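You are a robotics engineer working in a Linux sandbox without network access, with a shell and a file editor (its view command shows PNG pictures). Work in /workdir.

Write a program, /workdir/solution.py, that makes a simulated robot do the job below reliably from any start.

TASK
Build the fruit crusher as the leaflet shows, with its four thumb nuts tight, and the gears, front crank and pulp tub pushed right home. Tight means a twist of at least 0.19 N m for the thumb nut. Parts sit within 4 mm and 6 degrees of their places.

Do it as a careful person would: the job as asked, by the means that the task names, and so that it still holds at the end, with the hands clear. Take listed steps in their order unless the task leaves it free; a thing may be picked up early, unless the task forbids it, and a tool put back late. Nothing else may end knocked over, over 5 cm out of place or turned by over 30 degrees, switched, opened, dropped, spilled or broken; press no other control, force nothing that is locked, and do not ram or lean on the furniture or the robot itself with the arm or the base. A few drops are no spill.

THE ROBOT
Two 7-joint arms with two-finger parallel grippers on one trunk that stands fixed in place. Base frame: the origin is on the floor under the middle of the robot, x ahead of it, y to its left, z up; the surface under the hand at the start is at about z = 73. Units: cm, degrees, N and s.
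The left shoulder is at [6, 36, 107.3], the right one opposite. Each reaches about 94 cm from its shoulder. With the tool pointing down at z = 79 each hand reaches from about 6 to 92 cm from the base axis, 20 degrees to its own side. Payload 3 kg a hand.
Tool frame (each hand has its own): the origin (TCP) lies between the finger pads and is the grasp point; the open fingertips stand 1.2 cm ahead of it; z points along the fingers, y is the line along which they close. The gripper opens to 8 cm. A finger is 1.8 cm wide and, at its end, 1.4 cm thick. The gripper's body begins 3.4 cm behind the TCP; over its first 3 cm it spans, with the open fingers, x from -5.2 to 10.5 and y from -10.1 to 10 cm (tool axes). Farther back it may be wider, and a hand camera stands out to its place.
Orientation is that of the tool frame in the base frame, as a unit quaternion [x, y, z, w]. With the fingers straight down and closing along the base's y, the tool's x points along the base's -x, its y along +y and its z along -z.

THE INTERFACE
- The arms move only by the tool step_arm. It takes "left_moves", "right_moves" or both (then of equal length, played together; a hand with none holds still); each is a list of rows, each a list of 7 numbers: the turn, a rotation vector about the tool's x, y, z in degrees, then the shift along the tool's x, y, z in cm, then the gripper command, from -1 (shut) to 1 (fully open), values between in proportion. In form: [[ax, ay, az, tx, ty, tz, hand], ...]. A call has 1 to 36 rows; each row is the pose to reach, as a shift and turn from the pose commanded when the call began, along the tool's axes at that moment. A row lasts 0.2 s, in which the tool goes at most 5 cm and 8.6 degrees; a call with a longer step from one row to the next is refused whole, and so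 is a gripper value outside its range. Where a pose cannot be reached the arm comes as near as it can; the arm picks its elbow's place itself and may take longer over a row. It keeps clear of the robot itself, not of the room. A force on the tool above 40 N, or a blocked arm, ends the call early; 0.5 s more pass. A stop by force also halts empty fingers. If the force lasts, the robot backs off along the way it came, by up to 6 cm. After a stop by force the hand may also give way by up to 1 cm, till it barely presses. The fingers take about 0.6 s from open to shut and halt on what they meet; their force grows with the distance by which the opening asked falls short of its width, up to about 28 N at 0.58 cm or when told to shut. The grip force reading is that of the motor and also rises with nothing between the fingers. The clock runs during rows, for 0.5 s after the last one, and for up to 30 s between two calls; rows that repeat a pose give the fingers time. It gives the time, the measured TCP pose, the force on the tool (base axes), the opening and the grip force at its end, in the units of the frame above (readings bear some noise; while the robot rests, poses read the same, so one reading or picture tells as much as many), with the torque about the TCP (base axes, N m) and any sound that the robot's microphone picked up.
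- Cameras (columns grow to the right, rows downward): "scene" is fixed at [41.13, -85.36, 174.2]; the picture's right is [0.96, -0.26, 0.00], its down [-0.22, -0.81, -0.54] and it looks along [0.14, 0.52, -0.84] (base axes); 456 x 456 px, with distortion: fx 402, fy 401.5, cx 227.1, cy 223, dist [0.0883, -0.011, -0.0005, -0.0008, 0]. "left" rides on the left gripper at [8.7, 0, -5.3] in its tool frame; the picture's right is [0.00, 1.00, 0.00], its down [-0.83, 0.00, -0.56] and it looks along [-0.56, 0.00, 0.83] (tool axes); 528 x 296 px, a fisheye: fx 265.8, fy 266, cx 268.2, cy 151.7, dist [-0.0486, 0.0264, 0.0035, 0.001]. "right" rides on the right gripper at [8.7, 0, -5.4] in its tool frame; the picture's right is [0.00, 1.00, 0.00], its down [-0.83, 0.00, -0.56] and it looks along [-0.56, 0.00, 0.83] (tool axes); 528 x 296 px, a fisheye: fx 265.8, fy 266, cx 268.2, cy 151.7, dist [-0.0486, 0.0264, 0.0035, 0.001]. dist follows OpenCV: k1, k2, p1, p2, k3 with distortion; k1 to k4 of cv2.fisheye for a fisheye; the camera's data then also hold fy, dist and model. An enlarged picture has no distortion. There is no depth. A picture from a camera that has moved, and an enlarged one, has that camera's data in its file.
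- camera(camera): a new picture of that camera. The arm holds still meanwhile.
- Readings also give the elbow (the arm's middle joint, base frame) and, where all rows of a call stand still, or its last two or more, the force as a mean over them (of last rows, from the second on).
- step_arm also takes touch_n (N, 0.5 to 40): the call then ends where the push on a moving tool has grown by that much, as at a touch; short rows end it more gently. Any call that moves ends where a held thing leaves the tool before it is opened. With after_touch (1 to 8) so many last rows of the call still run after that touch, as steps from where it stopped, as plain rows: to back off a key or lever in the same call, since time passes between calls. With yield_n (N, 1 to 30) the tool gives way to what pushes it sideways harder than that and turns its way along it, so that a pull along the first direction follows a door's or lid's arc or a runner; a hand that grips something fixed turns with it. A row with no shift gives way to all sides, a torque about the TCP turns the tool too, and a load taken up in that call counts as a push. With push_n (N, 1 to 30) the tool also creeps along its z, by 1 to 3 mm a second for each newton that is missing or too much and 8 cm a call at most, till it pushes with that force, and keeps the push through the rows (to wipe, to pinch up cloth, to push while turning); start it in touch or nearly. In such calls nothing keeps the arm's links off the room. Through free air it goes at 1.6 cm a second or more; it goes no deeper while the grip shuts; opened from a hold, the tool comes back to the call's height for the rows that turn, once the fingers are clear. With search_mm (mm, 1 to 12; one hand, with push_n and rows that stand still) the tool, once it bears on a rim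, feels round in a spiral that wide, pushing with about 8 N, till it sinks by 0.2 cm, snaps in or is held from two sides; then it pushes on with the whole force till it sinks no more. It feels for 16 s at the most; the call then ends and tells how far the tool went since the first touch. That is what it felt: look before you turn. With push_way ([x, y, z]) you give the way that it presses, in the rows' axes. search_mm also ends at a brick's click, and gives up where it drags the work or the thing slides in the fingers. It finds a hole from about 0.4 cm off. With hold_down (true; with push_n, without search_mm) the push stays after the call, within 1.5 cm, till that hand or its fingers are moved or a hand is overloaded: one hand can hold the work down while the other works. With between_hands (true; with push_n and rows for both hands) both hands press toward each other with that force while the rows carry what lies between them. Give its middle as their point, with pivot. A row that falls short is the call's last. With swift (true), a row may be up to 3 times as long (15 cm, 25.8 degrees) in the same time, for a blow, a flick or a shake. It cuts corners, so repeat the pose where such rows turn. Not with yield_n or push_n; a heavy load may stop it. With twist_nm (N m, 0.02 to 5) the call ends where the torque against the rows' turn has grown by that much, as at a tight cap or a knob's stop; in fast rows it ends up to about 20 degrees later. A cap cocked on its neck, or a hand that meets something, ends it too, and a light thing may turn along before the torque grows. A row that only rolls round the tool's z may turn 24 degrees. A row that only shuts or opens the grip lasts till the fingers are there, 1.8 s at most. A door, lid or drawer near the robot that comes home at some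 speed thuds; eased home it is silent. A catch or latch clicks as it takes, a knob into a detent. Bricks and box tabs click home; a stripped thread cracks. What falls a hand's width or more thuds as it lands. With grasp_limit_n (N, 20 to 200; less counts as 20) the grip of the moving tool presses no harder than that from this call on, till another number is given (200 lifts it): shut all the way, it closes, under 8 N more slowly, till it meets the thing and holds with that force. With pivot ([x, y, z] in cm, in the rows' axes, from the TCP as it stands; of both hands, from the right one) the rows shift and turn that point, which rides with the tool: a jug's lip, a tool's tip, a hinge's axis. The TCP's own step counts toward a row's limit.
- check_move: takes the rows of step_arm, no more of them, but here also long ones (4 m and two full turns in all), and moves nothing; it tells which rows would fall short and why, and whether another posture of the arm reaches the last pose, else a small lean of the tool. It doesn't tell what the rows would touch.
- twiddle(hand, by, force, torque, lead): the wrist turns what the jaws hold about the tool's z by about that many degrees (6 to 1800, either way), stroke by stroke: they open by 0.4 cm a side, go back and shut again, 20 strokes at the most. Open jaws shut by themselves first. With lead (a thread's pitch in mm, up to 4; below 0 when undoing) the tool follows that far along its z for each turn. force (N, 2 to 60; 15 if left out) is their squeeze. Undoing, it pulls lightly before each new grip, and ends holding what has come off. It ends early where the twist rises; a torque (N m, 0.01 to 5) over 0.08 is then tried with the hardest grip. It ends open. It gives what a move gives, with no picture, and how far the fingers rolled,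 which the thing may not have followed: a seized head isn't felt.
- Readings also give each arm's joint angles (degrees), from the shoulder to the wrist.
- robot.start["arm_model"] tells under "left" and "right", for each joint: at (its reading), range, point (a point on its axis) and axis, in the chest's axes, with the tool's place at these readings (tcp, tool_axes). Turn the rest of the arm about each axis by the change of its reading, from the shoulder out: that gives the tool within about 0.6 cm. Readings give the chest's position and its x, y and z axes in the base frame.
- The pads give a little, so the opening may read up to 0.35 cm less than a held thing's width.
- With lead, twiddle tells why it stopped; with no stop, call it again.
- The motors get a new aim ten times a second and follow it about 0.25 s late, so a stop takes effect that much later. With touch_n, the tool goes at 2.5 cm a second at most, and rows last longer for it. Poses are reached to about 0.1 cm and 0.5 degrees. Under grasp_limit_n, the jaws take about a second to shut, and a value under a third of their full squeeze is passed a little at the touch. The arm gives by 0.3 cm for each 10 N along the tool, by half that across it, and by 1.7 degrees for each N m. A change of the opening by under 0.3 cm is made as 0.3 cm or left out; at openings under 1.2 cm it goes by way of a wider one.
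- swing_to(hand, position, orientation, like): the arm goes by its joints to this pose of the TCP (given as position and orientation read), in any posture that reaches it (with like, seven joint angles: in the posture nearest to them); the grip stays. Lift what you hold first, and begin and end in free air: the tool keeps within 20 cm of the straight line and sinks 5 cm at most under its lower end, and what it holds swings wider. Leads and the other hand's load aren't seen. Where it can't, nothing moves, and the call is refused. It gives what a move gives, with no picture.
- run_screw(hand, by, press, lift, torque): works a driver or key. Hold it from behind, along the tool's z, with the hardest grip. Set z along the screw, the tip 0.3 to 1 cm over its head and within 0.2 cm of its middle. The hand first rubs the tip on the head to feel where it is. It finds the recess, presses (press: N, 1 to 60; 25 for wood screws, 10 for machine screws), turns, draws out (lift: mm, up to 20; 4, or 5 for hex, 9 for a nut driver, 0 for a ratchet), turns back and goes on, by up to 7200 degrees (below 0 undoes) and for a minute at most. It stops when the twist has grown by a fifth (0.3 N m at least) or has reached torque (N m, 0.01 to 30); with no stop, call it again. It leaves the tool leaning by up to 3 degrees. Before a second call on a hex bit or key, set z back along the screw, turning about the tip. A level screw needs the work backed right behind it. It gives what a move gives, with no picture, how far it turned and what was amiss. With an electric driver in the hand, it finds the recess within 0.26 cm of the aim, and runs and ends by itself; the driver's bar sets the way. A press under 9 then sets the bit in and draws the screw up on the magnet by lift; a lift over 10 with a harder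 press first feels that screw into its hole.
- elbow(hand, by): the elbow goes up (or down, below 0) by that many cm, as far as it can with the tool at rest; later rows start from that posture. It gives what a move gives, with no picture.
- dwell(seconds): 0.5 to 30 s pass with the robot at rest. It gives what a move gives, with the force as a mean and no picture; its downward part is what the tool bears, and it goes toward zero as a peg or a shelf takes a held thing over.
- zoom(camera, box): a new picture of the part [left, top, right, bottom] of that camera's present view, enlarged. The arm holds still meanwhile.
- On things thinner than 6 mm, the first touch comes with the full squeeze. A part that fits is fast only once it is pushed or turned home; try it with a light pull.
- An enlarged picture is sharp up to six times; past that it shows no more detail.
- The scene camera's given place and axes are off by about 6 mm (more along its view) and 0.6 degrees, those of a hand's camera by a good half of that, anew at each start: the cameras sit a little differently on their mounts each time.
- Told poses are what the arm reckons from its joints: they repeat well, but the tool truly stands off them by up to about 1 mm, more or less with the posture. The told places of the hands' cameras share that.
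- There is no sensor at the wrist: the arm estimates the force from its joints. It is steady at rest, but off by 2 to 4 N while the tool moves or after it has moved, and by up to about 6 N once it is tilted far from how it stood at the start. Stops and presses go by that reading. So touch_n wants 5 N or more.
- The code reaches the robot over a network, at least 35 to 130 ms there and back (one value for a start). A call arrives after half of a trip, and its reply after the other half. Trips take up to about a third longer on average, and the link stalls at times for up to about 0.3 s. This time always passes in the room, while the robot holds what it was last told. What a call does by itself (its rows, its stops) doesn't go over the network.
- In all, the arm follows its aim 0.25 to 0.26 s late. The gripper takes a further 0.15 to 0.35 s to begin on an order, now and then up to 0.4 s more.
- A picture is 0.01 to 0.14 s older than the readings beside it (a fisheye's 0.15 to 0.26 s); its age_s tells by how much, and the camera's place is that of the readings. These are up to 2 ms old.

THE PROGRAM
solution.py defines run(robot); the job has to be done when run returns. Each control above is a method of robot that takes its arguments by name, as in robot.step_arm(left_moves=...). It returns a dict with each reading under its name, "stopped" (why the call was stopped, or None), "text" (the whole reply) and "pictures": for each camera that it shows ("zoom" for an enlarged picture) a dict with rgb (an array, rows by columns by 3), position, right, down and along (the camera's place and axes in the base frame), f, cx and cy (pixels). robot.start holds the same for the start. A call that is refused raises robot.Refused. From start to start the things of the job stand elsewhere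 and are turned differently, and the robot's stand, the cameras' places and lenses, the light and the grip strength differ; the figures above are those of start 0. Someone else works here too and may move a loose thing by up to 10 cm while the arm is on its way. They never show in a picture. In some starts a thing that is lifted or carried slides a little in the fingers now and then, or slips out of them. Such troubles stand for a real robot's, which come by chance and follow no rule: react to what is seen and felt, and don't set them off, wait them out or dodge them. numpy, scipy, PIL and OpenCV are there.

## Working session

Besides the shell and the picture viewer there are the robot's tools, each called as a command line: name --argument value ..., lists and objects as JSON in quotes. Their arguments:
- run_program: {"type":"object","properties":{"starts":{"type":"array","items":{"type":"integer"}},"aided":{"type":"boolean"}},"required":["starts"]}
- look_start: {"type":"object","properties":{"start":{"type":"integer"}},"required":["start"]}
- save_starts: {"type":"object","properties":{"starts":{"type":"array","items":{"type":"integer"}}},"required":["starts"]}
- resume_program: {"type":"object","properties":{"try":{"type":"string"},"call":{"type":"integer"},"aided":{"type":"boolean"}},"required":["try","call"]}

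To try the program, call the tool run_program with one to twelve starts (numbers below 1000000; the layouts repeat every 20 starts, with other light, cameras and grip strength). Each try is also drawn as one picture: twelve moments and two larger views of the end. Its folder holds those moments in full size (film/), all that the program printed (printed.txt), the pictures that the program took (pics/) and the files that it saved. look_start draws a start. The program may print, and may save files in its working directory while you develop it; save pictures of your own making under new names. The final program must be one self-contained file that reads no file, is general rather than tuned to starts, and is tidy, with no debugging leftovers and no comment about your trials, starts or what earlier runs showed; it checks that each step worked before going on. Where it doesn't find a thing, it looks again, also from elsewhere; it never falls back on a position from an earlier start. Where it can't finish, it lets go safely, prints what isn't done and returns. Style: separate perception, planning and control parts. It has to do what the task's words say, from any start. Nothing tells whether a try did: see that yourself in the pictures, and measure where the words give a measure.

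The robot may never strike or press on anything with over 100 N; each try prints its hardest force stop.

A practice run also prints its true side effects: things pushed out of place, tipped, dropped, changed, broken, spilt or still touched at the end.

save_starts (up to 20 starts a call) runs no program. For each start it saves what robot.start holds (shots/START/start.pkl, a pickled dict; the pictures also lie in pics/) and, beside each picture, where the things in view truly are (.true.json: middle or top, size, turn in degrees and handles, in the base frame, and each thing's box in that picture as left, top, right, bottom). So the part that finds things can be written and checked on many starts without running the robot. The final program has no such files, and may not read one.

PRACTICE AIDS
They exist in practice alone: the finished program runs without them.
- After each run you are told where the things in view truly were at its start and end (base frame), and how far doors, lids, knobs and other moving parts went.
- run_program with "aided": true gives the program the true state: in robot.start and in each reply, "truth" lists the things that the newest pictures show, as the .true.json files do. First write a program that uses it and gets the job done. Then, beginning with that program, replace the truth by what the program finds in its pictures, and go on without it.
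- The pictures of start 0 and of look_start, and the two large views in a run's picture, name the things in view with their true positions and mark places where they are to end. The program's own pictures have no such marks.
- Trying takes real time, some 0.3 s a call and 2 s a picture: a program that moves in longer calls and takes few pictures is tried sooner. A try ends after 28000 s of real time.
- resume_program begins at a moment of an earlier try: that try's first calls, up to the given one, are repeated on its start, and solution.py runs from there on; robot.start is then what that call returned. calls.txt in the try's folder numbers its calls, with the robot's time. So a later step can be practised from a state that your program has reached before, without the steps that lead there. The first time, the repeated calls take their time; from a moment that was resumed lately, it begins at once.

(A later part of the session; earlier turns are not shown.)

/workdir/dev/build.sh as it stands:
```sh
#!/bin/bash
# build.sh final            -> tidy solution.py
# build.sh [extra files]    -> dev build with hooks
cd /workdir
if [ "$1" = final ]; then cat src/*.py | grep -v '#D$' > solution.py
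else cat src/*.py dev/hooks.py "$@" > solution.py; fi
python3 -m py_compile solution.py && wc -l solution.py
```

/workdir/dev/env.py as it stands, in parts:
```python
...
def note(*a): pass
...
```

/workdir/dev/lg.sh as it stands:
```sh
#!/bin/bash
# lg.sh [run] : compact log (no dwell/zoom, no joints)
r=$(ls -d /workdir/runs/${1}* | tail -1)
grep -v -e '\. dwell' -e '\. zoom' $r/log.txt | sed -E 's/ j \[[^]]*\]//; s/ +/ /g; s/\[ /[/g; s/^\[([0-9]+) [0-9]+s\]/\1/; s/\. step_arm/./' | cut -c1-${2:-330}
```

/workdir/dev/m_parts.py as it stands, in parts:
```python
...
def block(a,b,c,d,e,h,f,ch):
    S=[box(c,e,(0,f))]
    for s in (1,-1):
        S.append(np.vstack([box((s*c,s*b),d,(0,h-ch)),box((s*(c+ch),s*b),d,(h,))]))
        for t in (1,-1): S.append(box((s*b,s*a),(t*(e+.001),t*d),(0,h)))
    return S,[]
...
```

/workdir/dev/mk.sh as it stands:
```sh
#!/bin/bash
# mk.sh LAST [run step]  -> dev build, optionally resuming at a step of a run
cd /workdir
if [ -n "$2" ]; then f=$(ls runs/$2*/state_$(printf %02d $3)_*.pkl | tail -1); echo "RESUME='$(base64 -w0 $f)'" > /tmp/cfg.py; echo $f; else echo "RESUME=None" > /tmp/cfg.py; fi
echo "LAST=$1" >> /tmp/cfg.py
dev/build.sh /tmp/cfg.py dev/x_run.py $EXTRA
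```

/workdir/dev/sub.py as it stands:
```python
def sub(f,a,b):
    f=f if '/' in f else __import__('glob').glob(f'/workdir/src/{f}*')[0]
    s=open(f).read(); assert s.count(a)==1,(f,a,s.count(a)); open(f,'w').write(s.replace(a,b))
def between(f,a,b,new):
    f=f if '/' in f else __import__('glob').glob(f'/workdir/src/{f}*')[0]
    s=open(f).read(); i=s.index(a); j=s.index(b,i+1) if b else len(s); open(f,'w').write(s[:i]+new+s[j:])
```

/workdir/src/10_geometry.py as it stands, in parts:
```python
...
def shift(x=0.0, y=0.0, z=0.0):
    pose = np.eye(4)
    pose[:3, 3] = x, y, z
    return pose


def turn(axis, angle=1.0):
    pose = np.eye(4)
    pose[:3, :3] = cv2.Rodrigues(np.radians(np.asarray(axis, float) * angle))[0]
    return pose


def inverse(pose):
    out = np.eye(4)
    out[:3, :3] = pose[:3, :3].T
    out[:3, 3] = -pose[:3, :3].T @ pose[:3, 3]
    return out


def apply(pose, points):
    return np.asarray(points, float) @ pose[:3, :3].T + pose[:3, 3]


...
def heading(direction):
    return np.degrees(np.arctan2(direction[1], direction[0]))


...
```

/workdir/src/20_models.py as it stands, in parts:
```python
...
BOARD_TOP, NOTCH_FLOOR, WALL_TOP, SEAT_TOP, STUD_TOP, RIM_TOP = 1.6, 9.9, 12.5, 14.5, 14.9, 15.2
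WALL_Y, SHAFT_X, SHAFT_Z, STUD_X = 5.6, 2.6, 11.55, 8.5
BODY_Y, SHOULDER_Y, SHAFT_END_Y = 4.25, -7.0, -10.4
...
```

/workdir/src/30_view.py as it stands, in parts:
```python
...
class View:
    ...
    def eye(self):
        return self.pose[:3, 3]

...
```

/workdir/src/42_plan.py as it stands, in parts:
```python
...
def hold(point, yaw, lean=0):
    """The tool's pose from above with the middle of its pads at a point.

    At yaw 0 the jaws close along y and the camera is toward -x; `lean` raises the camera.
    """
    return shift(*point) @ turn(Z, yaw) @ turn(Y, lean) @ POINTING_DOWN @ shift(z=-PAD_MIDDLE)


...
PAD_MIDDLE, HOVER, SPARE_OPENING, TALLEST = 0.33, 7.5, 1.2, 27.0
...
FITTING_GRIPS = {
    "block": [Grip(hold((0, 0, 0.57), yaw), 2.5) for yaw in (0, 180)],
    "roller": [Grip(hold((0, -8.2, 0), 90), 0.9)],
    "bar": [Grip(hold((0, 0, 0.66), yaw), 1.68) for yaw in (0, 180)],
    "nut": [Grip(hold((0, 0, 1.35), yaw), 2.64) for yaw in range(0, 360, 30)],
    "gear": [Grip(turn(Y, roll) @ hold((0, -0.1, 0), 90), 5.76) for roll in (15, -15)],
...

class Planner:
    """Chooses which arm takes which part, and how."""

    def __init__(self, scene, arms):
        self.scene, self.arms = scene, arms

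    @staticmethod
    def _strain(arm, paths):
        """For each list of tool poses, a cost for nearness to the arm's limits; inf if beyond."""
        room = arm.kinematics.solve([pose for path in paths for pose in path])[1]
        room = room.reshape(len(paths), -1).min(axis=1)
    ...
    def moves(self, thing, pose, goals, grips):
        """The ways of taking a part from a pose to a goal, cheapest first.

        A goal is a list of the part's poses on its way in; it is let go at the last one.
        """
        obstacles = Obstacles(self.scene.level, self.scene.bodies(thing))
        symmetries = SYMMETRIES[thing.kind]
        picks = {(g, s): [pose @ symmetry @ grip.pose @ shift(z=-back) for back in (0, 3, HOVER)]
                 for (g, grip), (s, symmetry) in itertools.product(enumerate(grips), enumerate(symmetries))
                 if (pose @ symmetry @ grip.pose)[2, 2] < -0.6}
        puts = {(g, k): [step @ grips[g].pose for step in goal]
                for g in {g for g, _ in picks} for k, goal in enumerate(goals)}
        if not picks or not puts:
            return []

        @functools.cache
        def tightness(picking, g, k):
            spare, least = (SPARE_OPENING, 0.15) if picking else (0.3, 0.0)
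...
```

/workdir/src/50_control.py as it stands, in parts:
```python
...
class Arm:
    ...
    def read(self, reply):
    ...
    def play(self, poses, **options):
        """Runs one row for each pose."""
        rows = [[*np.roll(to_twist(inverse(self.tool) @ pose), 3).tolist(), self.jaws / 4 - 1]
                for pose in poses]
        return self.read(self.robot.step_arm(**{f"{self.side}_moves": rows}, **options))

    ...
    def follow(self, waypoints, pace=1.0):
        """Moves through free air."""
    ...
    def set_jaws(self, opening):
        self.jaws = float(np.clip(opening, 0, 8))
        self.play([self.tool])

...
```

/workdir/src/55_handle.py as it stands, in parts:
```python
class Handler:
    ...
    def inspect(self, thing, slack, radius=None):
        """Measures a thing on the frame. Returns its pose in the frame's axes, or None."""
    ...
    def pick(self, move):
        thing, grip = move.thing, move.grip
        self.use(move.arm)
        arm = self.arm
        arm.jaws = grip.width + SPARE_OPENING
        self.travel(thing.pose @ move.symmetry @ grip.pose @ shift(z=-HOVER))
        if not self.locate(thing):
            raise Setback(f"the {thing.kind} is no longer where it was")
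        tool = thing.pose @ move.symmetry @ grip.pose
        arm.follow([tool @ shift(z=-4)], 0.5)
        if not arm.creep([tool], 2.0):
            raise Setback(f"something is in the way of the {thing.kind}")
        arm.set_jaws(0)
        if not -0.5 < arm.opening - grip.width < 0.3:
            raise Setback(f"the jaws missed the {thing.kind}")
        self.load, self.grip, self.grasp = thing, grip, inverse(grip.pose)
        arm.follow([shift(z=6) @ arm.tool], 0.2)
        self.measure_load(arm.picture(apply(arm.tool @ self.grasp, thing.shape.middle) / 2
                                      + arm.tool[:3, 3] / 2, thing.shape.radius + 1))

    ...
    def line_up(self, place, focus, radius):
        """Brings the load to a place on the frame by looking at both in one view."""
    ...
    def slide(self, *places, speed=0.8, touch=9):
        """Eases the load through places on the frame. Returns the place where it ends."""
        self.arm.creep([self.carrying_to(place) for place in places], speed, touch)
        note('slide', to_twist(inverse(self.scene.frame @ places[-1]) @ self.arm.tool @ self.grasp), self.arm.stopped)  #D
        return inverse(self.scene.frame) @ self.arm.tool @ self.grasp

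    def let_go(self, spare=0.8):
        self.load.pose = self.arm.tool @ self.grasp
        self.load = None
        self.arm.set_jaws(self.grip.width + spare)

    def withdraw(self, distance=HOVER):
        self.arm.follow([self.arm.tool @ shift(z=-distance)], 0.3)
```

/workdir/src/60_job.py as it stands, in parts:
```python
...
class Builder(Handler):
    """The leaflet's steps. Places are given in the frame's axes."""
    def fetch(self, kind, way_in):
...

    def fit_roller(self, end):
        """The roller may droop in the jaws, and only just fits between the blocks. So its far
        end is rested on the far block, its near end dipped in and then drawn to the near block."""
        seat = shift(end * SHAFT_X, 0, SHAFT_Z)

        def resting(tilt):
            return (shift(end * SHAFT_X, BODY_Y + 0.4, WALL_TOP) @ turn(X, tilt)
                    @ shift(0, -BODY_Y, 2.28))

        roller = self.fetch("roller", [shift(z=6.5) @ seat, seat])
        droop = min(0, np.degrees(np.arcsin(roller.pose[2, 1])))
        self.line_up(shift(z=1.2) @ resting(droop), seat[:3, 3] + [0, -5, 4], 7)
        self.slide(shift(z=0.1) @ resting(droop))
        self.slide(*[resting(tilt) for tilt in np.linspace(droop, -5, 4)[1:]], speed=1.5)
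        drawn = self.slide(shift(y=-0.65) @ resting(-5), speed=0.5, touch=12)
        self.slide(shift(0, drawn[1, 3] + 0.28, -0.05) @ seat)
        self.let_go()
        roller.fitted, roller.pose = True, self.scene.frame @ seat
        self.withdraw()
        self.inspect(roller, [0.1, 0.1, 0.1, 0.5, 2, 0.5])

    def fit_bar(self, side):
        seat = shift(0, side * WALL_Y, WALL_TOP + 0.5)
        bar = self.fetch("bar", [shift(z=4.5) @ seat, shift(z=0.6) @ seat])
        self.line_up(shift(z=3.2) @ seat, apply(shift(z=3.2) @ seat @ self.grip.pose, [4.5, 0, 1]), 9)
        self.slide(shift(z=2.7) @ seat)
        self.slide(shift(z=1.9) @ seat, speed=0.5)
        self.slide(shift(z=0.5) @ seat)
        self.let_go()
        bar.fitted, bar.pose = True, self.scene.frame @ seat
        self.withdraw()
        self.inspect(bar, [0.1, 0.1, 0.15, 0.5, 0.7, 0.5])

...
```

resume_program --try "014_start28" --call 155 --aided true

```text
start 28: the program crashed; ended at 318 s after 42 calls; force stops 0; side effects: none; picture: runs/018_start28/film.png
truly, at the start (base frame, cm): bearing block middle [49.1, 37.2, 74.3], turned 121.0 degrees; bearing block middle [45.7, 22.5, 74.3], turned -132.0 degrees; bearing block middle [30.6, 1.1, 74.3], turned -174.0 degrees; bearing block middle [42.4, 11.4, 74.3], turned 41.0 degrees; fluted roller middle [52.5, -40.0, 76.6], turned -9.0 degrees; gear middle [39.6, -43.6, 77.1], turned -1.0 degrees; keeper bar middle [35.2, -2.8, 73.5], turned -5.0 degrees; fluted roller middle [60.8, -41.4, 76.6], turned 171.0 degrees; gear middle [39.5, -49.0, 77.1], turned -1.0 degrees; keeper bar middle [39.5, -5.0, 73.5], turned 0.0 degrees; crank middle [50.3, -23.2, 74.1], turned 20.0 degrees; hopper middle [72.9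, 34.3, 76.9], turned -160.0 degrees; pulp tub middle [58.8, 14.7, 75.5], turned 108.0 degrees; thumb nut middle [34.1, 34.0, 74.6], turned -86.0 degrees; thumb nut middle [32.4, 28.1, 74.6], turned -77.0 degrees; thumb nut middle [43.9, 29.4, 74.6], turned -90.0 degrees
truly, at the end (base frame, cm): bearing block middle [57.6, 0.6, 84.2], turned 90.0 degrees; bearing block middle [52.4, 0.6, 84.2], turned -90.0 degrees; bearing block middle [52.4, -10.6, 84.2], turned -90.0 degrees; bearing block middle [57.6, -10.6, 84.2], turned 90.0 degrees; fluted roller middle [57.6, -6.6, 84.5], turned 0.0 degrees; gear middle [39.6, -43.6, 77.1], turned -1.0 degrees; keeper bar middle [35.2, -2.8, 73.5], turned -5.0 degrees; fluted roller middle [60.6, -28.5, 76.1], turned -59.0 degrees; gear middle [39.5, -49.0, 77.1], turned -1.0 degrees; keeper bar middle [39.5, -5.0, 73.5], turned 0.0 degrees; crank middle [50.3, -23.2, 74.1], turned 19.0 degrees; hopper middle [72.9, 34.3, 76.9], turned -160.0 degrees; pulp tub middle [58.8, 14.7, 75.5], turned 108.0 degrees; thumb nut middle [34.1, 34.0, 74.6], turned -86.0 degrees; thumb nut middle [32.4, 28.1, 74.6], turned -77.0 degrees; thumb nut middle [43.9, 29.4, 74.6], turned -90.0 degrees
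Traceback (most recent call last):
  File "solution.py", line 1524, in run
    note('=====', k, name, args); f(*args)
                                  ~^^^^^^^
  File "solution.py", line 1410, in fit_roller
    self.line_up(shift(z=1.2) @ resting(droop), seat[:3, 3] + [0, -5, 4], 7)
    ~~~~~~~~~~~~^^^^^^^^^^^^^^^^^^^^^^^^^^^^^^^^^^^^^^^^^^^^^^^^^^^^^^^^^^^^
  File "solution.py", line 1343, in line_up
    self.travel(self.carrying_to(shift(z=1.5) @ place))
    ~~~~~~~~~~~^^^^^^^^^^^^^^^^^^^^^^^^^^^^^^^^^^^^^^^^
  File "solution.py", line 1196, in travel
    arm.follow(path, 0.6 if self.load else 1.0)
    ~~~~~~~~~~^^^^^^^^^^^^^^^^^^^^^^^^^^^^^^^^^
  File "solution.py", line 1135, in follow
    raise Setback(f"the {self.side} arm fell short: {self.stopped}")
<run_path>.Setback: the right arm fell short: stopped in row 8 (right hand): the held thing left the tool; the commanded pose is now the measured one
```

```bash
cd /workdir && dev/lg.sh 018
```

```text
155 ===== 5 roller (1,)
155 move right roller [52.73 -39.91 76.59] 1.74
156 . r 15 [-0.51 0.23 100.7 -1.14 35.74 7.71 -0.47] p [51.74 -46.4 84.66] F [0.2 -0.7 -1.6] M [0.04 0.14 0.1 ] w 2.05 g 0.0 
158 locate roller [-0.02 -0.04 0.15 0.08 -0.02 -0.03] 0.721
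159 . r 5 [-0.16 -0.41 0.5 -0.01 0.15 3.6 -0.47] p [51.57 -46.37 81.01] F [-0.2 -1.3 1.3] M [0.11 -0.01 0.17] w 2.05 g 0.2 
160 . r 10 [0.43 -0.22 -0.55 -0.03 -0.08 3.95 -0.47] {'touch_n': 10} p [51.66 -46.37 77.08] F [-1. -1.7 1.2] M [0.3 -0.01 0.16] w 2.05 g 0.1 
161 . r 1 [0. 0. 0. 0. 0. 0. -1.] p [51.66 -46.37 77.13] F [-0.7 -1.8 2.3] M [0.28 0.04 0.16] w 0.9 g 26.4 
162 . r 9 [0. 0. 0. -0.02 -0.03 -6. -1. ] p [51.66 -46.32 83.08] F [-0.6 -2.5 -5.7] M [-0.01 -0.03 0.03] w 0.9 g 25.8 
164 load roller [-0. -0.16 0.06 -0. 23.69 -0.03] 0.803
165 . r 12 [-0.2 -0.22 -4. -14.68 -3.94 -15.92 -1. ] p [57.86 -32.6 99.16] F [-0.5 -2.1 -4.1] M [-0.03 -0.18 0.11] w 0.9 g 26.0 
166 . r 11 [-0.52 -0.1 -5.15 -21.76 2.23 3.74 -1. ] p [57.61 -10.72 95.54] F [-0.6 -1.3 -2.4] M [-0.2 -0.02 0.2 ] w 0.9 g 26.0 
168 load roller [0.34 -0.15 0.33 -0.21 38.26 0.12] 0.501
168 frame [-0.02 0.09 0.06 -0.19 -0.05 0.03] 0.776
168 line up [0.02 0.35 -1.09 14.08 -0.47 0.29]
169 . r 5 [0.43 -14.08 -0.38 -0.34 -0.02 1.09 -1. ] {'touch_n': 10} p [57.65 -10.35 94.49] F [0.1 -1.3 -4.3] M [-0.27 0.06 0.2 ] w 0.9 g 26.3 
171 load roller [0.48 -0.14 0.45 0.04 39.99 -0.01] 0.516
171 frame [-0.01 0.06 0.09 -0.18 -0.06 0.05] 0.791
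171 line up [-0.04 0.07 0.19 2.16 0.07 0.03]
172 . r 1 [-0.08 -2.16 -0.01 -0.11 0.04 -0.16 -1. ] {'touch_n': 10} p [57.65 -10.31 94.66] F [0.7 -1.5 -5.3] M [-0.22 0.11 0.12] w 0.9 g 26.0 
174 load roller [0.04 -0.16 0.27 -0.07 51.84 0.13] 0.85
174 frame [-0. 0.05 0.09 -0.15 -0.07 0.03] 0.761
174 line up [-0. -0.44 -0.29 11.59 0.19 -0.04]
175 . r 4 [-0.12 -11.59 0.12 0.51 0.01 0.15 -1. ] {'touch_n': 10} p [57.64 -10.76 94.35] F [0.6 -0.6 -5.4] M [-0.36 0.14 0.18] w 0.9 g 26.0 
177 load roller [0.25 -0.12 0.39 0.27 65.39 0. ] 0.855
177 frame [-0.05 0. 0.09 -0.13 -0.2 -0. ] 0.76
177 line up [-0.02 -0.02 0.16 13.59 0.08 -0.27]
178 . r 5 [0.1 -13.59 0.22 -0.06 0.02 -0.15 -1. ] {'touch_n': 10} p [57.59 -10.7 94.59] F [0.2 -2.5 -6.2] M [0.03 0.23 0.22] w 0.9 g 25.9 
179 . r 8 [-0.31 -0.16 0.05 0.81 -0.04 0.81 -1. ] {'touch_n': 9} p [57.69 -10.89 93.5 ] F [-0.1 -2.2 -1. ] M [0.03 0.05 0.28] w 0.9 g 25.6 
179 slide [0.06 -0.13 0.07 0.46 0.17 -0.04] None
180 . r 15 [-0.03 -17.88 -0.24 3.92 0.03 1.62 -1. ] {'touch_n': 9} p [57.66 -12.87 89.91] F [1.3 -2.4 -6.1] M [-0.07 0.03 0.32] w 0.9 g 26.2 stopped in row 15 (right hand): the force on the tool changed by as much as was asked; the commanded pose now lies on the row's line, as far along as the tool got
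180 T stopped in row 15 (right hand): the force on the tool changed by as much as was asked; the commanded pose now lies on the row's line, as far along as the tool got
180 slide [0.02 -0.23 -0. -1.63 0.02 -0.03] stopped in row 15 (right hand): the force on the tool changed by as much as was asked; the commanded pose now lies on the row's line, as far along as the tool got
181 . r 6 [-0.02 -1.63 -0.04 0.46 0.02 -0.26 -1. ] {'touch_n': 12} p [57.66 -13.27 89.75] F [2.2 0.6 -1.8] M [-0.37 0.14 0.44] w 0.9 g 26.4 
181 slide [0.02 0.05 0.1 0.04 0.02 -0.03] None
182 . r 28 [-0.03 -4.96 -0.05 3.8 -0. 2.37 -1. ] {'touch_n': 9} p [57.68 -13.33 89.57] F [1.3 -1.6 -4.6] M [-0.06 0.15 0.24] w 0.9 g 25.6 stopped in row 5 (right hand): the force on the tool changed by as much as was asked; the commanded pose now lies on the row's line, as far along as the tool got
182 T stopped in row 5 (right hand): the force on the tool changed by as much as was asked; the commanded pose now lies on the row's line, as far along as the tool got
182 slide [0.01 -0.33 3.62 -4.56 -0.11 0.17] stopped in row 5 (right hand): the force on the tool changed by as much as was asked; the commanded pose now lies on the row's line, as far along as the tool got
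183 . r 1 [0. 0. 0. 0. 0. 0. -0.57] p [57.67 -13.29 89.48] F [1.5 -2.3 -3.6] M [0.14 0.07 0.21] w 1.69 g 0.1 
184 . r 8 [0. 0. 0. -0. 0. -7.5 -0.57] p [57.65 -19.79 93.14] F [1.5 -1. -3.5] M [0. 0.12 0.34] w 1.69 g 0.1 
186 frame [-0.04 -0.13 0.1 -0.04 -0.16 -0.04] 0.716
186 inspect roller [2.55 -0.05 11.65 1.13 -2.75 0.09] 0.177
186 ===== 6 roller (-1,)
186 move right roller [61.05 -41.31 76.59] 1.625
187 . r 11 [5.01 60.73 8.46 21.21 -2.4 -20.16 -0.47] p [60.09 -47.78 84.44] F [-0.2 -0.8 0.7] M [0.07 0.09 0. ] w 2.09 g 0.0 
189 locate roller [-0.09 -0.03 0.16 -0.21 -0.37 0.09] 0.732
190 . r 4 [0.76 0.27 0.14 0.03 0.21 3.33 -0.47] p [59.78 -47.75 81.06] F [0.4 -0.9 1.1] M [0.09 0.12 0.21] w 2.09 g 0.1 
191 . r 10 [-0.18 -0.22 0.23 -0.04 -0.07 3.96 -0.47] {'touch_n': 10} p [59.95 -47.78 77.14] F [-1.2 -0.4 1.4] M [-0.02 -0.06 0.15] w 2.09 g 0.0 
192 . r 1 [0. 0. 0. 0. 0. 0. -1.] p [59.92 -47.76 77.12] F [-0.3 -1.4 0.9] M [0.13 0.14 0.16] w 0.9 g 26.0 
193 . r 9 [0. 0. 0. 0.03 -0.05 -6. -1. ] p [59.93 -47.82 83.07] F [0.2 -1.4 -3.8] M [-0.13 0. 0.17] w 0.9 g 25.9 
195 load roller [-0.05 -0.15 0.05 -0.2 23.29 0. ] 0.826
196 . r 12 [-0.11 -0.14 -3.93 -15.7 1.98 -15.33 -1. ] p [60.47 -31.9 98.41] F [-1. -2.9 -4.1] M [0.02 -0.06 0.18] w 0.9 g 26.3 
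197 . r 11 [-0.22 0.37 -6.04 -20.2 10.21 2.89 -1. ] p [53.52 -12.52 98.15] F [-0.1 -2.3 0.2] M [0.2 0.04 -0.04] w 0.0 g 20.2 stopped in row 8 (right hand): the held thing left the tool; the commanded pose is now the measured one
197 T stopped in row 8 (right hand): the held thing left the tool; the commanded pose is now the measured one
```

```bash
cd /workdir && python3 - <<'E'
exec(open('dev/sub.py').read())
sub('42','hold((0, -8.2, 0), 90)','hold((0, -8.35, 0), 90, -18)')
sub('42','''

class Planner:''','''
HANG = 60


def way_out(kind, pose):
    """The poses through which a part is lifted.

    A roller held by its square is too heavy to stay level, so it is swung up to hang.
    """
    if kind != "roller":
        return [shift(z=5) @ pose]
    support = shift(0, 6.1, -0.65)
    swing = [shift(z=tilt / HANG) @ pose @ support @ turn(X, -tilt) @ inverse(support)
             for tilt in np.linspace(0, HANG, 7)[1:]]
    return swing + [shift(z=4) @ swing[-1]]


class Planner:''')
sub('42','''        picks = {(g, s): [pose @ symmetry @ grip.pose @ shift(z=-back) for back in (0, 3, HOVER)]
''','''        picks = {(g, s): [pose @ symmetry @ grip.pose @ shift(z=-back) for back in (0, 3, HOVER)]
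                 + [way_out(thing.kind, pose @ symmetry)[-1] @ grip.pose]
''')
sub('55','''        arm.follow([shift(z=6) @ arm.tool], 0.2)
''','''        arm.follow([pose @ grip.pose for pose in way_out(thing.kind, arm.tool @ self.grasp)], 0.25)
''')
between('60','    def fit_roller','    def fit_bar','''    def fit_roller(self, end):
        """The roller only just fits between the blocks. So its far end is rested on the far
        block, and its near end is swung down, dipped in and drawn to the near block."""
        seat = shift(end * SHAFT_X, 0, SHAFT_Z)

        def resting(tilt):
            return (shift(end * SHAFT_X, BODY_Y + 0.55, WALL_TOP + 0.05) @ turn(X, -tilt)
                    @ shift(0, -BODY_Y, 2.28))

        roller = self.fetch("roller", [shift(z=4) @ resting(HANG), resting(HANG / 2), seat])
        self.line_up(shift(z=2.5) @ resting(HANG), seat[:3, 3] + [0, -1, 2], 13)
        self.slide(shift(z=1) @ resting(HANG - 10), resting(HANG - 15), speed=1.5)
        self.slide(*[resting(tilt) for tilt in np.linspace(HANG - 15, -5, 7)[1:]], speed=2, touch=15)
        drawn = self.slide(shift(y=-0.8) @ resting(-5), speed=0.5, touch=12)
        self.slide(shift(0, drawn[1, 3] + 0.45, -0.05) @ seat, touch=15)
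        self.let_go()
        roller.fitted, roller.pose = True, self.scene.frame @ seat
        self.withdraw()
        self.inspect(roller, [0.1, 0.1, 0.1, 0.5, 2, 0.5])

''')
E
cat > /tmp/t.py <<'E'
exec(open('/workdir/dev/env.py').read())
g=FITTING_GRIPS['roller'][0]; print(g.pose.round(2)); 
for p in way_out('roller',np.eye(4)): print((p@g.pose)[:3,2:].T.round(2).ravel())
E
python3 /tmp/t.py; dev/mk.sh 9 014_start28 5
```

```text
[[-0.   -1.    0.   -0.  ]
 [-0.95  0.    0.31 -8.45]
 [-0.31  0.   -0.95  0.31]
 [ 0.    0.    0.    1.  ]]
[ 0.    0.14 -0.99 -0.   -8.06  2.99]
[ 0.   -0.03 -1.   -0.   -7.24  5.57]
[ 0.   -0.21 -0.98 -0.   -6.02  7.96]
[ 0.   -0.37 -0.93 -0.   -4.43 10.11]
[ 0.   -0.53 -0.85 -0.   -2.52 11.95]
[ 0.   -0.67 -0.74 -0.   -0.34 13.43]
[ 0.   -0.67 -0.74 -0.   -0.34 17.43]
runs/014_start28/state_05_155.pkl
1539 solution.py
```

resume_program --try "014_start28" --call 155 --aided true

```text
start 28: the program crashed; ended at 389 s after 73 calls; force stops 0; side effects: none; picture: runs/019_start28/film.png
truly, at the start (base frame, cm): bearing block middle [49.1, 37.2, 74.3], turned 121.0 degrees; bearing block middle [45.7, 22.5, 74.3], turned -132.0 degrees; bearing block middle [30.6, 1.1, 74.3], turned -174.0 degrees; bearing block middle [42.4, 11.4, 74.3], turned 41.0 degrees; fluted roller middle [52.5, -40.0, 76.6], turned -9.0 degrees; gear middle [39.6, -43.6, 77.1], turned -1.0 degrees; keeper bar middle [35.2, -2.8, 73.5], turned -5.0 degrees; fluted roller middle [60.8, -41.4, 76.6], turned 171.0 degrees; gear middle [39.5, -49.0, 77.1], turned -1.0 degrees; keeper bar middle [39.5, -5.0, 73.5], turned 0.0 degrees; crank middle [50.3, -23.2, 74.1], turned 20.0 degrees; hopper middle [72.9, 34.3, 76.9],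 turned -160.0 degrees; pulp tub middle [58.8, 14.7, 75.5], turned 108.0 degrees; thumb nut middle [34.1, 34.0, 74.6], turned -86.0 degrees; thumb nut middle [32.4, 28.1, 74.6], turned -77.0 degrees; thumb nut middle [43.9, 29.4, 74.6], turned -90.0 degrees
truly, at the end (base frame, cm): bearing block middle [57.6, 0.6, 84.2], turned 90.0 degrees; bearing block middle [52.4, 0.6, 84.2], turned -90.0 degrees; bearing block middle [52.4, -10.6, 84.2], turned -90.0 degrees; bearing block middle [57.6, -10.6, 84.2], turned 90.0 degrees; fluted roller middle [52.5, -6.6, 84.5], turned -180.0 degrees; gear middle [39.6, -43.6, 77.1], turned -1.0 degrees; keeper bar middle [55.0, 0.6, 86.0], turned -90.0 degrees; fluted roller middle [57.7, -6.8, 84.5], turned 0.0 degrees; gear middle [39.5, -49.0, 77.1], turned -1.0 degrees; keeper bar middle [39.5, -5.0, 73.5], turned 0.0 degrees; crank middle [50.3, -23.2, 74.1], turned 20.0 degrees; hopper middle [72.9, 34.3, 76.9], turned -160.0 degrees; pulp tub middle [58.8, 14.7, 75.5], turned 108.0 degrees; thumb nut middle [34.1, 34.0, 74.6], turned -86.0 degrees; thumb nut middle [32.4, 28.1, 74.6], turned -77.0 degrees; thumb nut middle [43.9, 29.4, 74.6], turned -90.0 degrees
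Traceback (most recent call last):
  File "solution.py", line 1539, in run
    note('=====', k, name, args); f(*args)
                                  ~^^^^^^^
  File "solution.py", line 1437, in fit_bar
    bar = self.fetch("bar", [shift(z=4.5) @ seat, shift(z=0.6) @ seat])
  File "solution.py", line 1397, in fetch
    raise Setback(f"no {kind} can be brought to its place")
<run_path>.Setback: no bar can be brought to its place
```

```bash
cd /workdir && sed -i "s/s\/\\\\. step_arm\/.\/'/s\/\\\\. step_arm\/.\/; s\/; the commanded pose.*\/\/; s\/the force on the tool changed by as much as was asked\/TOUCH\/; s\/ M \\\\[[^]]*\\\\]\/\/'/" dev/lg.sh && sed -i "s/-e '\\\\. zoom'/-e '\\\\. zoom' -e 'T stopped in row'/" dev/lg.sh && cat dev/lg.sh && dev/lg.sh 019 600
```

```text
#!/bin/bash
# lg.sh [run] : compact log (no dwell/zoom, no joints)
r=$(ls -d /workdir/runs/${1}* | tail -1)
grep -v -e '\. dwell' -e '\. zoom' -e 'T stopped in row' $r/log.txt | sed -E 's/ j \[[^]]*\]//; s/ +/ /g; s/\[ /[/g; s/^\[([0-9]+) [0-9]+s\]/\1/; s/\. step_arm/./; s/; the commanded pose.*//; s/the force on the tool changed by as much as was asked/TOUCH/; s/ M \[[^]]*\]//' | cut -c1-${2:-330}
155 ===== 5 roller (1,)
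155 move right roller [61.05 -41.31 76.59] 1.715
156 . r 15 [15.3 -12.86 99.85 6.68 39.83 8.09 -0.47] p [59.69 -50.36 84.23] F [0.9 -0.3 -2.4] w 2.05 g 0.0 
158 locate roller [-0.14 -0.04 0.14 0.2 0.15 0.04] 0.81
159 . r 4 [-0.1 -0.23 0.19 0.05 0.26 3.58 -0.47] p [59.64 -49.19 80.82] F [-1.7 -1.9 -0.1] w 2.05 g 0.2 
160 . r 10 [-0.1 -0.23 0.19 0.04 0.03 3.98 -0.47] {'touch_n': 10} p [59.74 -48.05 76.98] F [-0.8 -1.9 0.4] w 2.05 g 0.0 
161 . r 1 [0. 0. 0. 0. 0. 0. -1.] p [59.7 -48.03 76.99] F [-1.5 -0.5 -1.1] w 0.9 g 26.4 
162 . r 18 [0. 34.42 0. -5.64 0. -7.21 -1. ] p [60.33 -45.01 85.72] F [1. -2.5 -2.8] w 0.9 g 25.9 
163 . r 18 [-0.33 25.59 -0.28 -2.44 0.05 -9.47 -1. ] p [61.14 -40.14 94.01] F [-1.4 -2.3 -3.2] w 0.9 g 26.4 
165 load roller [-0.03 -0.15 -0.13 -0.31 2.7 0.07] 0.896
166 . r 11 [4.43 0.17 -2.91 -5.42 1.25 -19.74 -1. ] p [62.93 -22.91 105.15] F [-1.8 -2.8 -1.8] w 0.9 g 25.6 
167 . r 10 [2.65 -2.99 -4. -15.62 6.75 -9.65 -1. ] p [57.65 -4.35 101.81] F [-0.7 -1.9 -2.1] w 0.9 g 26.0 
169 load roller [-0.01 -0.11 -0.08 -0.31 2.85 -0.01] 0.819
169 frame [-0.01 0.11 -0.03 -0.07 0.09 -0.02] 0.709
169 line up [0.02 0.16 -1.55 0.08 0.01 -0.12]
170 . r 4 [-0.08 -0.08 0.09 -1.1 -0.02 1.1 -1. ] {'touch_n': 10} p [57.63 -4.19 100.25] F [-0.3 -2. 0.6] w 0.9 g 26.1 
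172 load roller [0. -0.16 -0.07 0.03 2.62 -0.04] 0.788
172 frame [-0.01 0.11 -0.04 -0.08 0.05 -0.02] 0.74
172 line up [-0.01 0.02 0.02 -0.15 0.21 -0.36]
173 . r 18 [-0.38 -14.85 0.18 -0.18 0.04 4.98 -1. ] {'touch_n': 9} p [57.63 -7.21 96.41] F [-0.7 -2.2 1.1] w 0.9 g 26.3 
173 slide [0.05 -0.1 0.19 0.47 -0.21 -0.28] None
174 . r 30 [-0.4 -49.52 -0.07 1.35 0.05 10.99 -1. ] {'touch_n': 15} p [57.56 -13.03 86.86] F [0.9 -0.9 -1. ] w 0.9 g 26.6 
174 slide [-0.03 -0.15 0.01 0.29 0.16 -0.05] None
175 . r 7 [0.13 0.29 -0.1 0.57 -0.04 -0.33 -1. ] {'touch_n': 12} p [57.55 -13.48 86.78] F [-0.2 2.6 -5. ] w 0.9 g 26.5 
175 slide [-0.07 0.19 -0.22 -0.53 0.29 0.13] None
176 . r 14 [0.32 4.47 0.03 0.48 -0.06 2.08 -1. ] {'touch_n': 15} p [57.67 -13.32 84.91] F [-0.3 -4.3 1. ] w 0.9 g 25.7 
176 slide [0.07 -0.28 0.29 0.49 -0.19 0.05] None
177 . r 1 [0. 0. 0. 0. 0. 0. -0.57] p [57.69 -13.32 84.94] F [-0.4 -0.8 -2.1] w 1.69 g 0.1 
178 . r 8 [0. 0. 0. -0. -0. -7.5 -0.57] p [57.59 -15.8 91.74] F [0.3 -1.7 -4.2] w 1.69 g 0.1 
180 frame [-0.02 0.03 0.11 -0.2 -0.13 0.01] 0.78
180 inspect roller [2.63 0.04 11.61 -0.07 0.71 0.2 ] 0.808
180 ===== 6 roller (-1,)
180 move right roller [52.73 -39.91 76.59] 2.502
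181 . r 10 [3.21 2.74 8.6 33.7 6.13 -4.51 -0.47] p [51.33 -48.96 84.11] F [0.6 0. 0.4] w 2.09 g 0.1 
183 locate roller [-0.02 -0.39 0.14 -0.04 -0.04 -1.43] 0.75
184 . r 4 [0.5 -0.09 1.7 0.28 0.34 3.33 -0.47] p [51.09 -48.13 80.86] F [-0.2 -2.6 -0.4] w 2.09 g 0.0 
185 . r 11 [0.12 -0.01 -0.22 -0.01 -0.06 4.01 -0.47] {'touch_n': 10} p [51.45 -46.91 77.04] F [-0.3 -1.5 1.1] w 2.09 g 0.1 
186 . r 1 [0. 0. 0. 0. 0. 0. -1.] p [51.43 -46.89 77.03] F [-0.3 -1.5 -0.1] w 0.9 g 25.7 
187 . r 18 [0. 34.42 -0. -5.64 -0. -7.21 -1. ] p [52.04 -43.85 85.71] F [-1.2 -2.7 -3.6] w 0.9 g 25.3 
188 . r 18 [-0.02 25.67 0.29 -2.45 0.03 -9.5 -1. ] p [52.9 -38.86 94.1 ] F [-1. -2.3 -1.7] w 0.9 g 26.4 
190 load roller [0.05 -0.13 -0.11 0.24 4.08 -0.03] 0.802
191 . r 20 [6.66 -4.35 -8.88 -19.91 7.12 -28.36 -1. ] p [52.49 -4.32 101.7 ] F [-1.5 -1.3 0.2] w 0.9 g 25.8 
192 . elbow r 0 {'by': 30} p [52.48 -4.34 101.72] F [-0.7 -2.1 -2. ] w 0.9 g 26.0 
192 T right hand out of reach, approached as far as the arm can: row 1
194 load roller [-0. -0.13 -0.07 -0.11 4.39 -0.03] 0.79
194 frame [-0.06 0.11 -0.02 -0.02 -0.12 -0. ] 0.714
194 line up [-0.05 0.12 -1.43 0.22 -0.49 0.25]
195 . r 4 [0.54 -0.22 0.1 -0.97 0.04 1.06 -1. ] {'touch_n': 10} p [52.44 -4.18 100.34] F [-0.1 -3.2 -2. ] w 0.9 g 25.6 
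197 load roller [0.09 -0.13 -0.07 -0.05 4.2 -0.07] 0.873
197 frame [-0.05 0.12 -0.05 -0.12 -0.09 0.01] 0.722
197 line up [-0.02 0.08 -0.14 -0.41 0.1 -0.25]
198 . r 18 [-0.23 -14.59 0.18 -0.16 0.05 5.05 -1. ] {'touch_n': 9} p [52.42 -7.14 96.4 ] F [-0.6 -2.1 4.9] w 0.9 g 26.3 
198 slide [0.03 -0.13 0.17 0.34 0.09 -0.17] None
199 . r 30 [-0.12 -49.66 -0.14 1.64 0. 10.89 -1. ] {'touch_n': 15} p [52.4 -12.85 86.91] F [0. -2.2 -0.1] w 0.9 g 25.5 
199 slide [-0.05 -0.05 -0.04 0.01 -0.08 0.23] None
200 . r 8 [0.01 0.01 0.25 0.65 -0.02 -0.39 -1. ] {'touch_n': 12} p [52.41 -13.53 86.85] F [0.3 3.5 -5.4] w 0.9 g 25.9 
200 slide [0. 0.07 -0.2 -0.58 0.04 -0.08] None
201 . r 14 [0.02 4.42 -0.09 0.55 -0.01 2.09 -1. ] {'touch_n': 15} p [52.47 -13.3 84.99] F [0.6 -5.4 3.1] w 0.9 g 25.5 
201 slide [0.04 -0.21 0.37 0.77 0.02 0.08] None
202 . r 1 [0. 0. 0. 0. 0. 0. -0.57] p [52.45 -13.3 85.01] F [0.3 -1.4 0.3] w 1.69 g 0.0 
203 . r 8 [0. 0. 0. -0. 0. -7.5 -0.57] p [52.38 -16.03 91.68] F [0.2 -0.7 -2.1] w 1.69 g 0.1 
205 frame [-0.03 0.01 0.11 -0.19 -0.15 -0.04] 0.756
205 inspect roller [-2.54 0.06 11.6 -0.08 2.44 -0.02] 0.789
205 ===== 7 bar (1,)
205 move right bar [35.43 -2.55 73.45] 3.108
206 . r 10 [0.64 22.56 5.1 -8.76 16.94 14.11 -0.28] p [35.57 -2.49 81.98] F [-0.1 -0.7 0.1] w 2.88 g 0.1 
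208 locate bar [-0.07 -0.08 0.08 0.03 0.06 0.16] 0.974
209 . r 4 [0.31 -0.23 -0.22 0.13 0.14 3.47 -0.28] p [35.37 -2.66 78.47] F [-0.2 -2.2 1. ] w 2.88 g 0.1 
210 . r 10 [-0.33 -0.04 -0.22 -0.03 0.01 3.96 -0.28] {'touch_n': 10} p [35.36 -2.65 74.5 ] F [0.2 -1. 2. ] w 2.88 g 0.0 
211 . r 1 [0. 0. 0. 0. 0. 0. -1.] p [35.36 -2.66 74.47] F [-0.2 -1.1 1.8] w 1.69 g 26.3 
212 . r 7 [0. 0. 0. -0.01 0.04 -5. -1. ] p [35.35 -2.6 79.48] F [1. -1.5 -3. ] w 1.69 g 26.0 
214 load bar [-0.09 -0.14 -0.06 0.07 -0.01 -0.09] 0.868
215 . r 13 [-0.64 -0.39 36.99 -4.07 -8.12 -13.05 -1. ] p [43.86 0.73 92.49] F [-1.7 -1.8 -2.5] w 1.69 g 26.2 
216 . r 12 [0.69 -0.71 48.4 -7.53 -8.37 0.65 -1. ] p [55.05 0.79 91.67] F [-0.1 -1.6 -1.2] w 1.69 g 26.2 
218 load bar [-0.09 0.04 -0.03 -0.22 0.24 0.02] 0.88
218 frame [0.08 -0.03 -0.01 -0.04 -0.04 0.03] 0.739
218 line up [0.03 -0.22 -1.55 -0.22 -0.07 0.5 ]
219 . r 4 [0.22 -0.07 -0.5 -0.03 -0.23 1.55 -1. ] {'touch_n': 10} p [55.14 0.57 90.12] F [-0.1 -1.8 -0.8] w 1.69 g 26.0 
221 load bar [-0.11 0.04 -0.05 -0.26 0.29 0.07] 0.841
221 frame [0.09 -0.05 0.02 -0.1 -0.06 0.01] 0.728
221 line up [0.02 0.03 0.02 -0.43 -0.03 -0.04]
222 . r 4 [0.43 -0.03 0.04 -0.02 0.02 0.48 -1. ] {'touch_n': 9} p [55.15 0.57 89.63] F [0.9 -1.2 -2.9] w 1.69 g 25.8 
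222 slide [-0.02 -0.01 -0.04 -0.37 -0.09 0.04] None
223 . r 8 [-0.37 0.09 0.04 -0.01 0.01 0.76 -1. ] {'touch_n': 9} p [55.17 0.58 88.89] F [-1.8 -0.7 -2.2] w 1.69 g 26.2 
223 slide [0. 0. 0.02 0.09 0.03 0.04] None
224 . r 9 [0.09 -0.03 0.04 0.01 0. 1.42 -1. ] {'touch_n': 9} p [55.16 0.62 87.57] F [-1.3 -0.1 -0.6] w 1.69 g 25.8 
224 slide [-0.01 0.04 0.1 0.09 0.03 0.04] None
225 . r 1 [0. 0. 0. 0. 0. 0. -0.38] p [55.15 0.61 87.51] F [-0.2 -0.4 1.6] w 2.48 g 0.0 
226 . r 8 [0. 0. 0. -0. 0. -7.5 -0.38] p [55.11 0.56 95.01] F [0.5 -1.6 -1.5] w 2.48 g 0.0 
228 frame [0.06 -0.01 0. -0.1 -0.09 0.05] 0.747
228 inspect bar [-0.02 5.63 12.98 -0. 0.11 -0.09] 0.949
228 ===== 8 bar (-1,)
```

```bash
cd /workdir && sed -i 's/^SNUG, SLIPPED = .*/SNUG, SLIPPED = [0.12, 0.1, 0.12, 0.5, 1.5, 0.5], [0.4, 0.1, 0.4, 1, 12, 1]/' src/32_fit.py && echo "
Builder.fit_bar = lambda s, side: None" > /tmp/x.py && EXTRA=/tmp/x.py dev/mk.sh 9 019_start28 8; tail -3 runs/019_start28/calls.txt
```

```text
runs/019_start28/state_08_228.pkl
1541 solution.py
226 388.4 s step_arm
227 389.4 s dwell
228 389.4 s zoom
```

resume_program --try "019_start28" --call 228 --aided true

```text
start 28: the program ran to its end; ended at 602 s after 33 calls; force stops 0; side effects: none; picture: runs/020_start28/film.png
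truly, at the start (base frame, cm): bearing block middle [49.1, 37.2, 74.3], turned 121.0 degrees; bearing block middle [45.7, 22.5, 74.3], turned -132.0 degrees; bearing block middle [30.6, 1.1, 74.3], turned -174.0 degrees; bearing block middle [42.4, 11.4, 74.3], turned 41.0 degrees; fluted roller middle [52.5, -40.0, 76.6], turned -9.0 degrees; gear middle [39.6, -43.6, 77.1], turned -1.0 degrees; keeper bar middle [35.2, -2.8, 73.5], turned -5.0 degrees; fluted roller middle [60.8, -41.4, 76.6], turned 171.0 degrees; gear middle [39.5, -49.0, 77.1], turned -1.0 degrees; keeper bar middle [39.5, -5.0, 73.5], turned 0.0 degrees; crank middle [50.3, -23.2, 74.1], turned 20.0 degrees; hopper middle [72.9, 34.3, 76.9], turned -160.0 degrees; pulp tub middle [58.8, 14.7, 75.5], turned 108.0 degrees; thumb nut middle [34.1, 34.0, 74.6], turned -86.0 degrees; thumb nut middle [32.4, 28.1, 74.6], turned -77.0 degrees; thumb nut middle [43.9, 29.4, 74.6], turned -90.0 degrees
truly, at the end (base frame, cm): bearing block middle [57.6, 0.6, 84.2], turned 90.0 degrees; bearing block middle [52.4, -10.6, 84.2], turned -90.0 degrees; bearing block middle [57.6, -10.6, 84.2], turned 90.0 degrees; fluted roller middle [52.5, -6.6, 84.5], turned -180.0 degrees; gear middle [39.6, -43.6, 77.1], turned -1.0 degrees; keeper bar middle [55.0, 0.6, 86.0], turned -90.0 degrees; fluted roller middle [57.7, -6.8, 84.5], turned 0.0 degrees; gear middle [39.5, -49.0, 77.1], turned -1.0 degrees; keeper bar middle [39.5, -5.0, 73.5], turned 0.0 degrees; crank middle [50.3, -23.2, 74.1], turned 20.0 degrees; hopper middle [72.9, 34.3, 76.9], turned -160.0 degrees; pulp tub middle [58.8, 14.7, 75.5], turned 108.0 degrees; thumb nut middle [63.5, 0.6, 88.1], turned 152.0 degrees; thumb nut middle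 [32.4, 28.1, 74.6], turned -77.0 degrees; thumb nut middle [43.9, 29.4, 74.6], turned -90.0 degrees; thumb nut middle [33.2, 12.0, 74.6], turned -60.0 degrees
```

```bash
cd /workdir && dev/lg.sh 020 600; ls runs/020*/pics
```

```text
228 ===== 8 bar (-1,)
228 ===== 9 nut (1, 1)
228 move right nut [33.92 34.14 74.58] 0.473
229 . r 12 [-0.17 0.2 -30.07 21.16 33.64 11.08 -0.04] p [33.94 34.15 83.77] F [0.7 -2.7 0.2] w 3.89 g 0.1 
231 locate nut [0.44 -0.06 0.02 -0.08 0.05 -5.07] 0.824
232 . r 4 [0.09 -0.14 5.04 -0.36 -0.27 3.49 -0.04] p [34.38 34.1 80.27] F [0.2 -1.5 1.1] w 3.89 g 0.2 
233 . r 10 [0.27 0.13 -0.05 0.02 -0.03 3.98 -0.04] {'touch_n': 10} p [34.37 34.12 76.26] F [-0.1 -2. 0.9] w 3.89 g 0.0 
234 . r 1 [0. 0. 0. 0. 0. 0. -1.] p [34.37 34.13 76.3 ] F [0. -1.8 1.1] w 2.45 g 25.7 
235 . r 7 [-0. 0. -0. -0. -0.04 -5. -1. ] p [34.36 34.08 81.3 ] F [-0.3 -0.4 -1.3] w 2.45 g 25.8 
237 load nut [-0.04 -0.07 -0.01 -0.78 0.49 -0.91] 0.891
238 . r 12 [-0.39 0.1 -0.95 -8.75 -15.78 -13.5 -1. ] p [49.01 23.6 94.91] F [-0.5 -1.1 0.4] w 2.45 g 26.2 
239 . r 12 [0.64 -0.72 -2.73 -2.94 -27.02 1.31 -1. ] p [63.57 0.6 93.56] F [-1. -0.8 0.9] w 2.45 g 26.5 
241 load nut [-0.06 -0.07 0.02 -0.76 0.53 -1.28] 0.872
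241 frame [0.04 0.01 0.15 -0.04 0.12 -0.02] 0.648
241 line up [0.08 0.09 -1.33 0.26 -0. -0.03]
242 . r 4 [-0.23 -0.13 0.03 -0.1 0.06 1.33 -1. ] {'touch_n': 10} p [63.69 0.72 92.22] F [-0.4 -1.6 0.6] w 2.45 g 25.7 
244 load nut [-0.05 -0.04 0. -0.7 0.48 -0.94] 0.941
244 frame [-0.01 -0.02 0.24 0.03 0.28 0.08] 0.658
244 line up [-0.06 -0.07 0.1 -0.19 0.56 0.42]
245 . r 4 [-0.11 0.58 -0.43 0.1 -0.03 0.5 -1. ] {'touch_n': 9} p [63.56 0.67 91.71] F [0.8 -1.8 0.7] w 2.45 g 25.3 
245 slide [-0.06 0.02 -0. -0.01 0.22 0.18] None
246 . r 22 [0.1 -0.2 0.19 -0.03 -0.03 1.7 -1. ] {'touch_n': 6} p [63.65 0.73 91.04] F [0.8 -0.7 1.9] w 2.45 g 26.5 stopped in row 14 (right hand): TOUCH
246 slide [0.04 0.08 1.03 0.07 -0.11 0.19] stopped in row 14 (right hand): TOUCH
247 . twiddle r 0 {'by': 720, 'force': 15, 'torque': 0.3, 'lead': 1.25} p [63.5 0.6 90.87] F [-0.3 -2.5 -0.7] w 3.85 g 0.0 
247 T fingers rolled: 720.0 | strokes: 6
247 nut z [8.41 5.54 15.96]
250 . twiddle r 0 {'by': 720, 'force': 15, 'torque': 0.3, 'lead': 1.25} p [63.49 0.62 90.58] F [-1.2 -1.5 -0.2] w 3.85 g 0.2 
250 T fingers rolled: 720.0 | strokes: 6
250 nut z [8.41 5.53 15.67]
253 . twiddle r 0 {'by': 720, 'force': 15, 'torque': 0.3, 'lead': 1.25} p [63.51 0.65 90.31] F [-1.2 -2. -0.1] w 3.85 g 0.0 
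253 T fingers rolled: 720.0 | strokes: 6
253 nut z [8.43 5.57 15.4 ]
256 . twiddle r 0 {'by': 720, 'force': 15, 'torque': 0.3, 'lead': 1.25} p [63.5 0.68 90.31] F [0.5 -1.6 -0.9] w 3.85 g 0.0 the twist at the wrist rose to the torque asked for
256 T fingers rolled: 121.0 | strokes: 4 | stopped: the twist at the wrist rose to the torque asked for
256 nut z [8.4 5.63 15.4 ]
259 . r 8 [0. 0. 0. -0. 0. -7.5 -1. ] p [63.33 0.81 97.78] F [-0.7 -1.1 -2.1] w 0.0 g 17.9 
261 frame [-0.03 0.06 0.08 -0.11 -0.02 -0.06] 0.697
261 inspect nut [8.51 5.6 15.02 -1.23 -0.25 53.87] 0.745
267_zoom.json
267_zoom.png
270_zoom.json
270_zoom.png
277_zoom.json
277_zoom.png
281_zoom.json
281_zoom.png
284_zoom.json
284_zoom.png
290_zoom.json
290_zoom.png
294_zoom.json
294_zoom.png
298_zoom.json
298_zoom.png
301_zoom.json
301_zoom.png
304_zoom.json
304_zoom.png
```

```bash
cd /workdir && cat > /tmp/x.py <<'E'

def exp(self, end, side):
    arm = self.arm
    arm.set_jaws(3.8)
    T = arm.tool; T[:3, 3] = apply(self.scene.frame, [8.5, 5.6, 16.9]); T = hold(apply(self.scene.frame, [8.5, 5.6, 16.5]), heading(-T[:3, 0]) + 40)
    arm.read(self.robot.dwell(seconds=0.5))
    arm.follow([shift(z=4) @ T, T], 0.4)
    def roll(d, n):
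        for _ in range(n):
            r = arm.play([arm.tool @ turn(Z, d)])
            note('roll', round(heading(arm.tool[:3, 0]), 1), r[arm.side + '_moment'][2], arm.opening)
    roll(4, 3); arm.set_jaws(0); roll(4, 14); roll(-4, 20)
Builder.fit_nut = exp
E
EXTRA=/tmp/x.py dev/mk.sh 10 020_start28 10
```

```text
runs/020_start28/state_10_261.pkl
1552 solution.py
```

resume_program --try "020_start28" --call 261 --aided true

```text
start 28: the program ran to its end; ended at 637 s after 41 calls; force stops 0; side effects: gr thumb nut is still touched; picture: runs/021_start28/film.png
truly, at the start (base frame, cm): bearing block middle [49.1, 37.2, 74.3], turned 121.0 degrees; bearing block middle [45.7, 22.5, 74.3], turned -132.0 degrees; bearing block middle [30.6, 1.1, 74.3], turned -174.0 degrees; bearing block middle [42.4, 11.4, 74.3], turned 41.0 degrees; fluted roller middle [52.5, -40.0, 76.6], turned -9.0 degrees; gear middle [39.6, -43.6, 77.1], turned -1.0 degrees; keeper bar middle [35.2, -2.8, 73.5], turned -5.0 degrees; fluted roller middle [60.8, -41.4, 76.6], turned 171.0 degrees; gear middle [39.5, -49.0, 77.1], turned -1.0 degrees; keeper bar middle [39.5, -5.0, 73.5], turned 0.0 degrees; crank middle [50.3, -23.2, 74.1], turned 20.0 degrees; hopper middle [72.9, 34.3, 76.9], turned -160.0 degrees; pulp tub middle [58.8, 14.7, 75.5], turned 108.0 degrees; thumb nut middle [34.1, 34.0, 74.6], turned -86.0 degrees; thumb nut middle [32.4, 28.1, 74.6], turned -77.0 degrees; thumb nut middle [43.9, 29.4, 74.6], turned -90.0 degrees
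truly, at the end (base frame, cm): bearing block middle [57.6, 0.6, 84.2], turned 90.0 degrees; bearing block middle [52.4, -10.6, 84.2], turned -90.0 degrees; bearing block middle [57.6, -10.6, 84.2], turned 90.0 degrees; fluted roller middle [52.5, -6.6, 84.5], turned -180.0 degrees; gear middle [39.6, -43.6, 77.1], turned -1.0 degrees; keeper bar middle [55.0, 0.6, 86.0], turned -90.0 degrees; fluted roller middle [57.7, -6.8, 84.5], turned 0.0 degrees; gear middle [39.5, -49.0, 77.1], turned -1.0 degrees; keeper bar middle [39.5, -5.0, 73.5], turned 0.0 degrees; crank middle [50.3, -23.2, 74.1], turned 20.0 degrees; hopper middle [72.9, 34.3, 76.9], turned -160.0 degrees; pulp tub middle [58.8, 14.7, 75.5], turned 108.0 degrees; thumb nut middle [63.5, 0.6, 88.1], turned -159.0 degrees; thumb nut middle [32.4, 28.1, 74.6], turned -77.0 degrees; thumb nut middle [43.9, 29.4, 74.6], turned -90.0 degrees; thumb nut middle [33.2, 12.0, 74.6], turned -60.0 degrees
```

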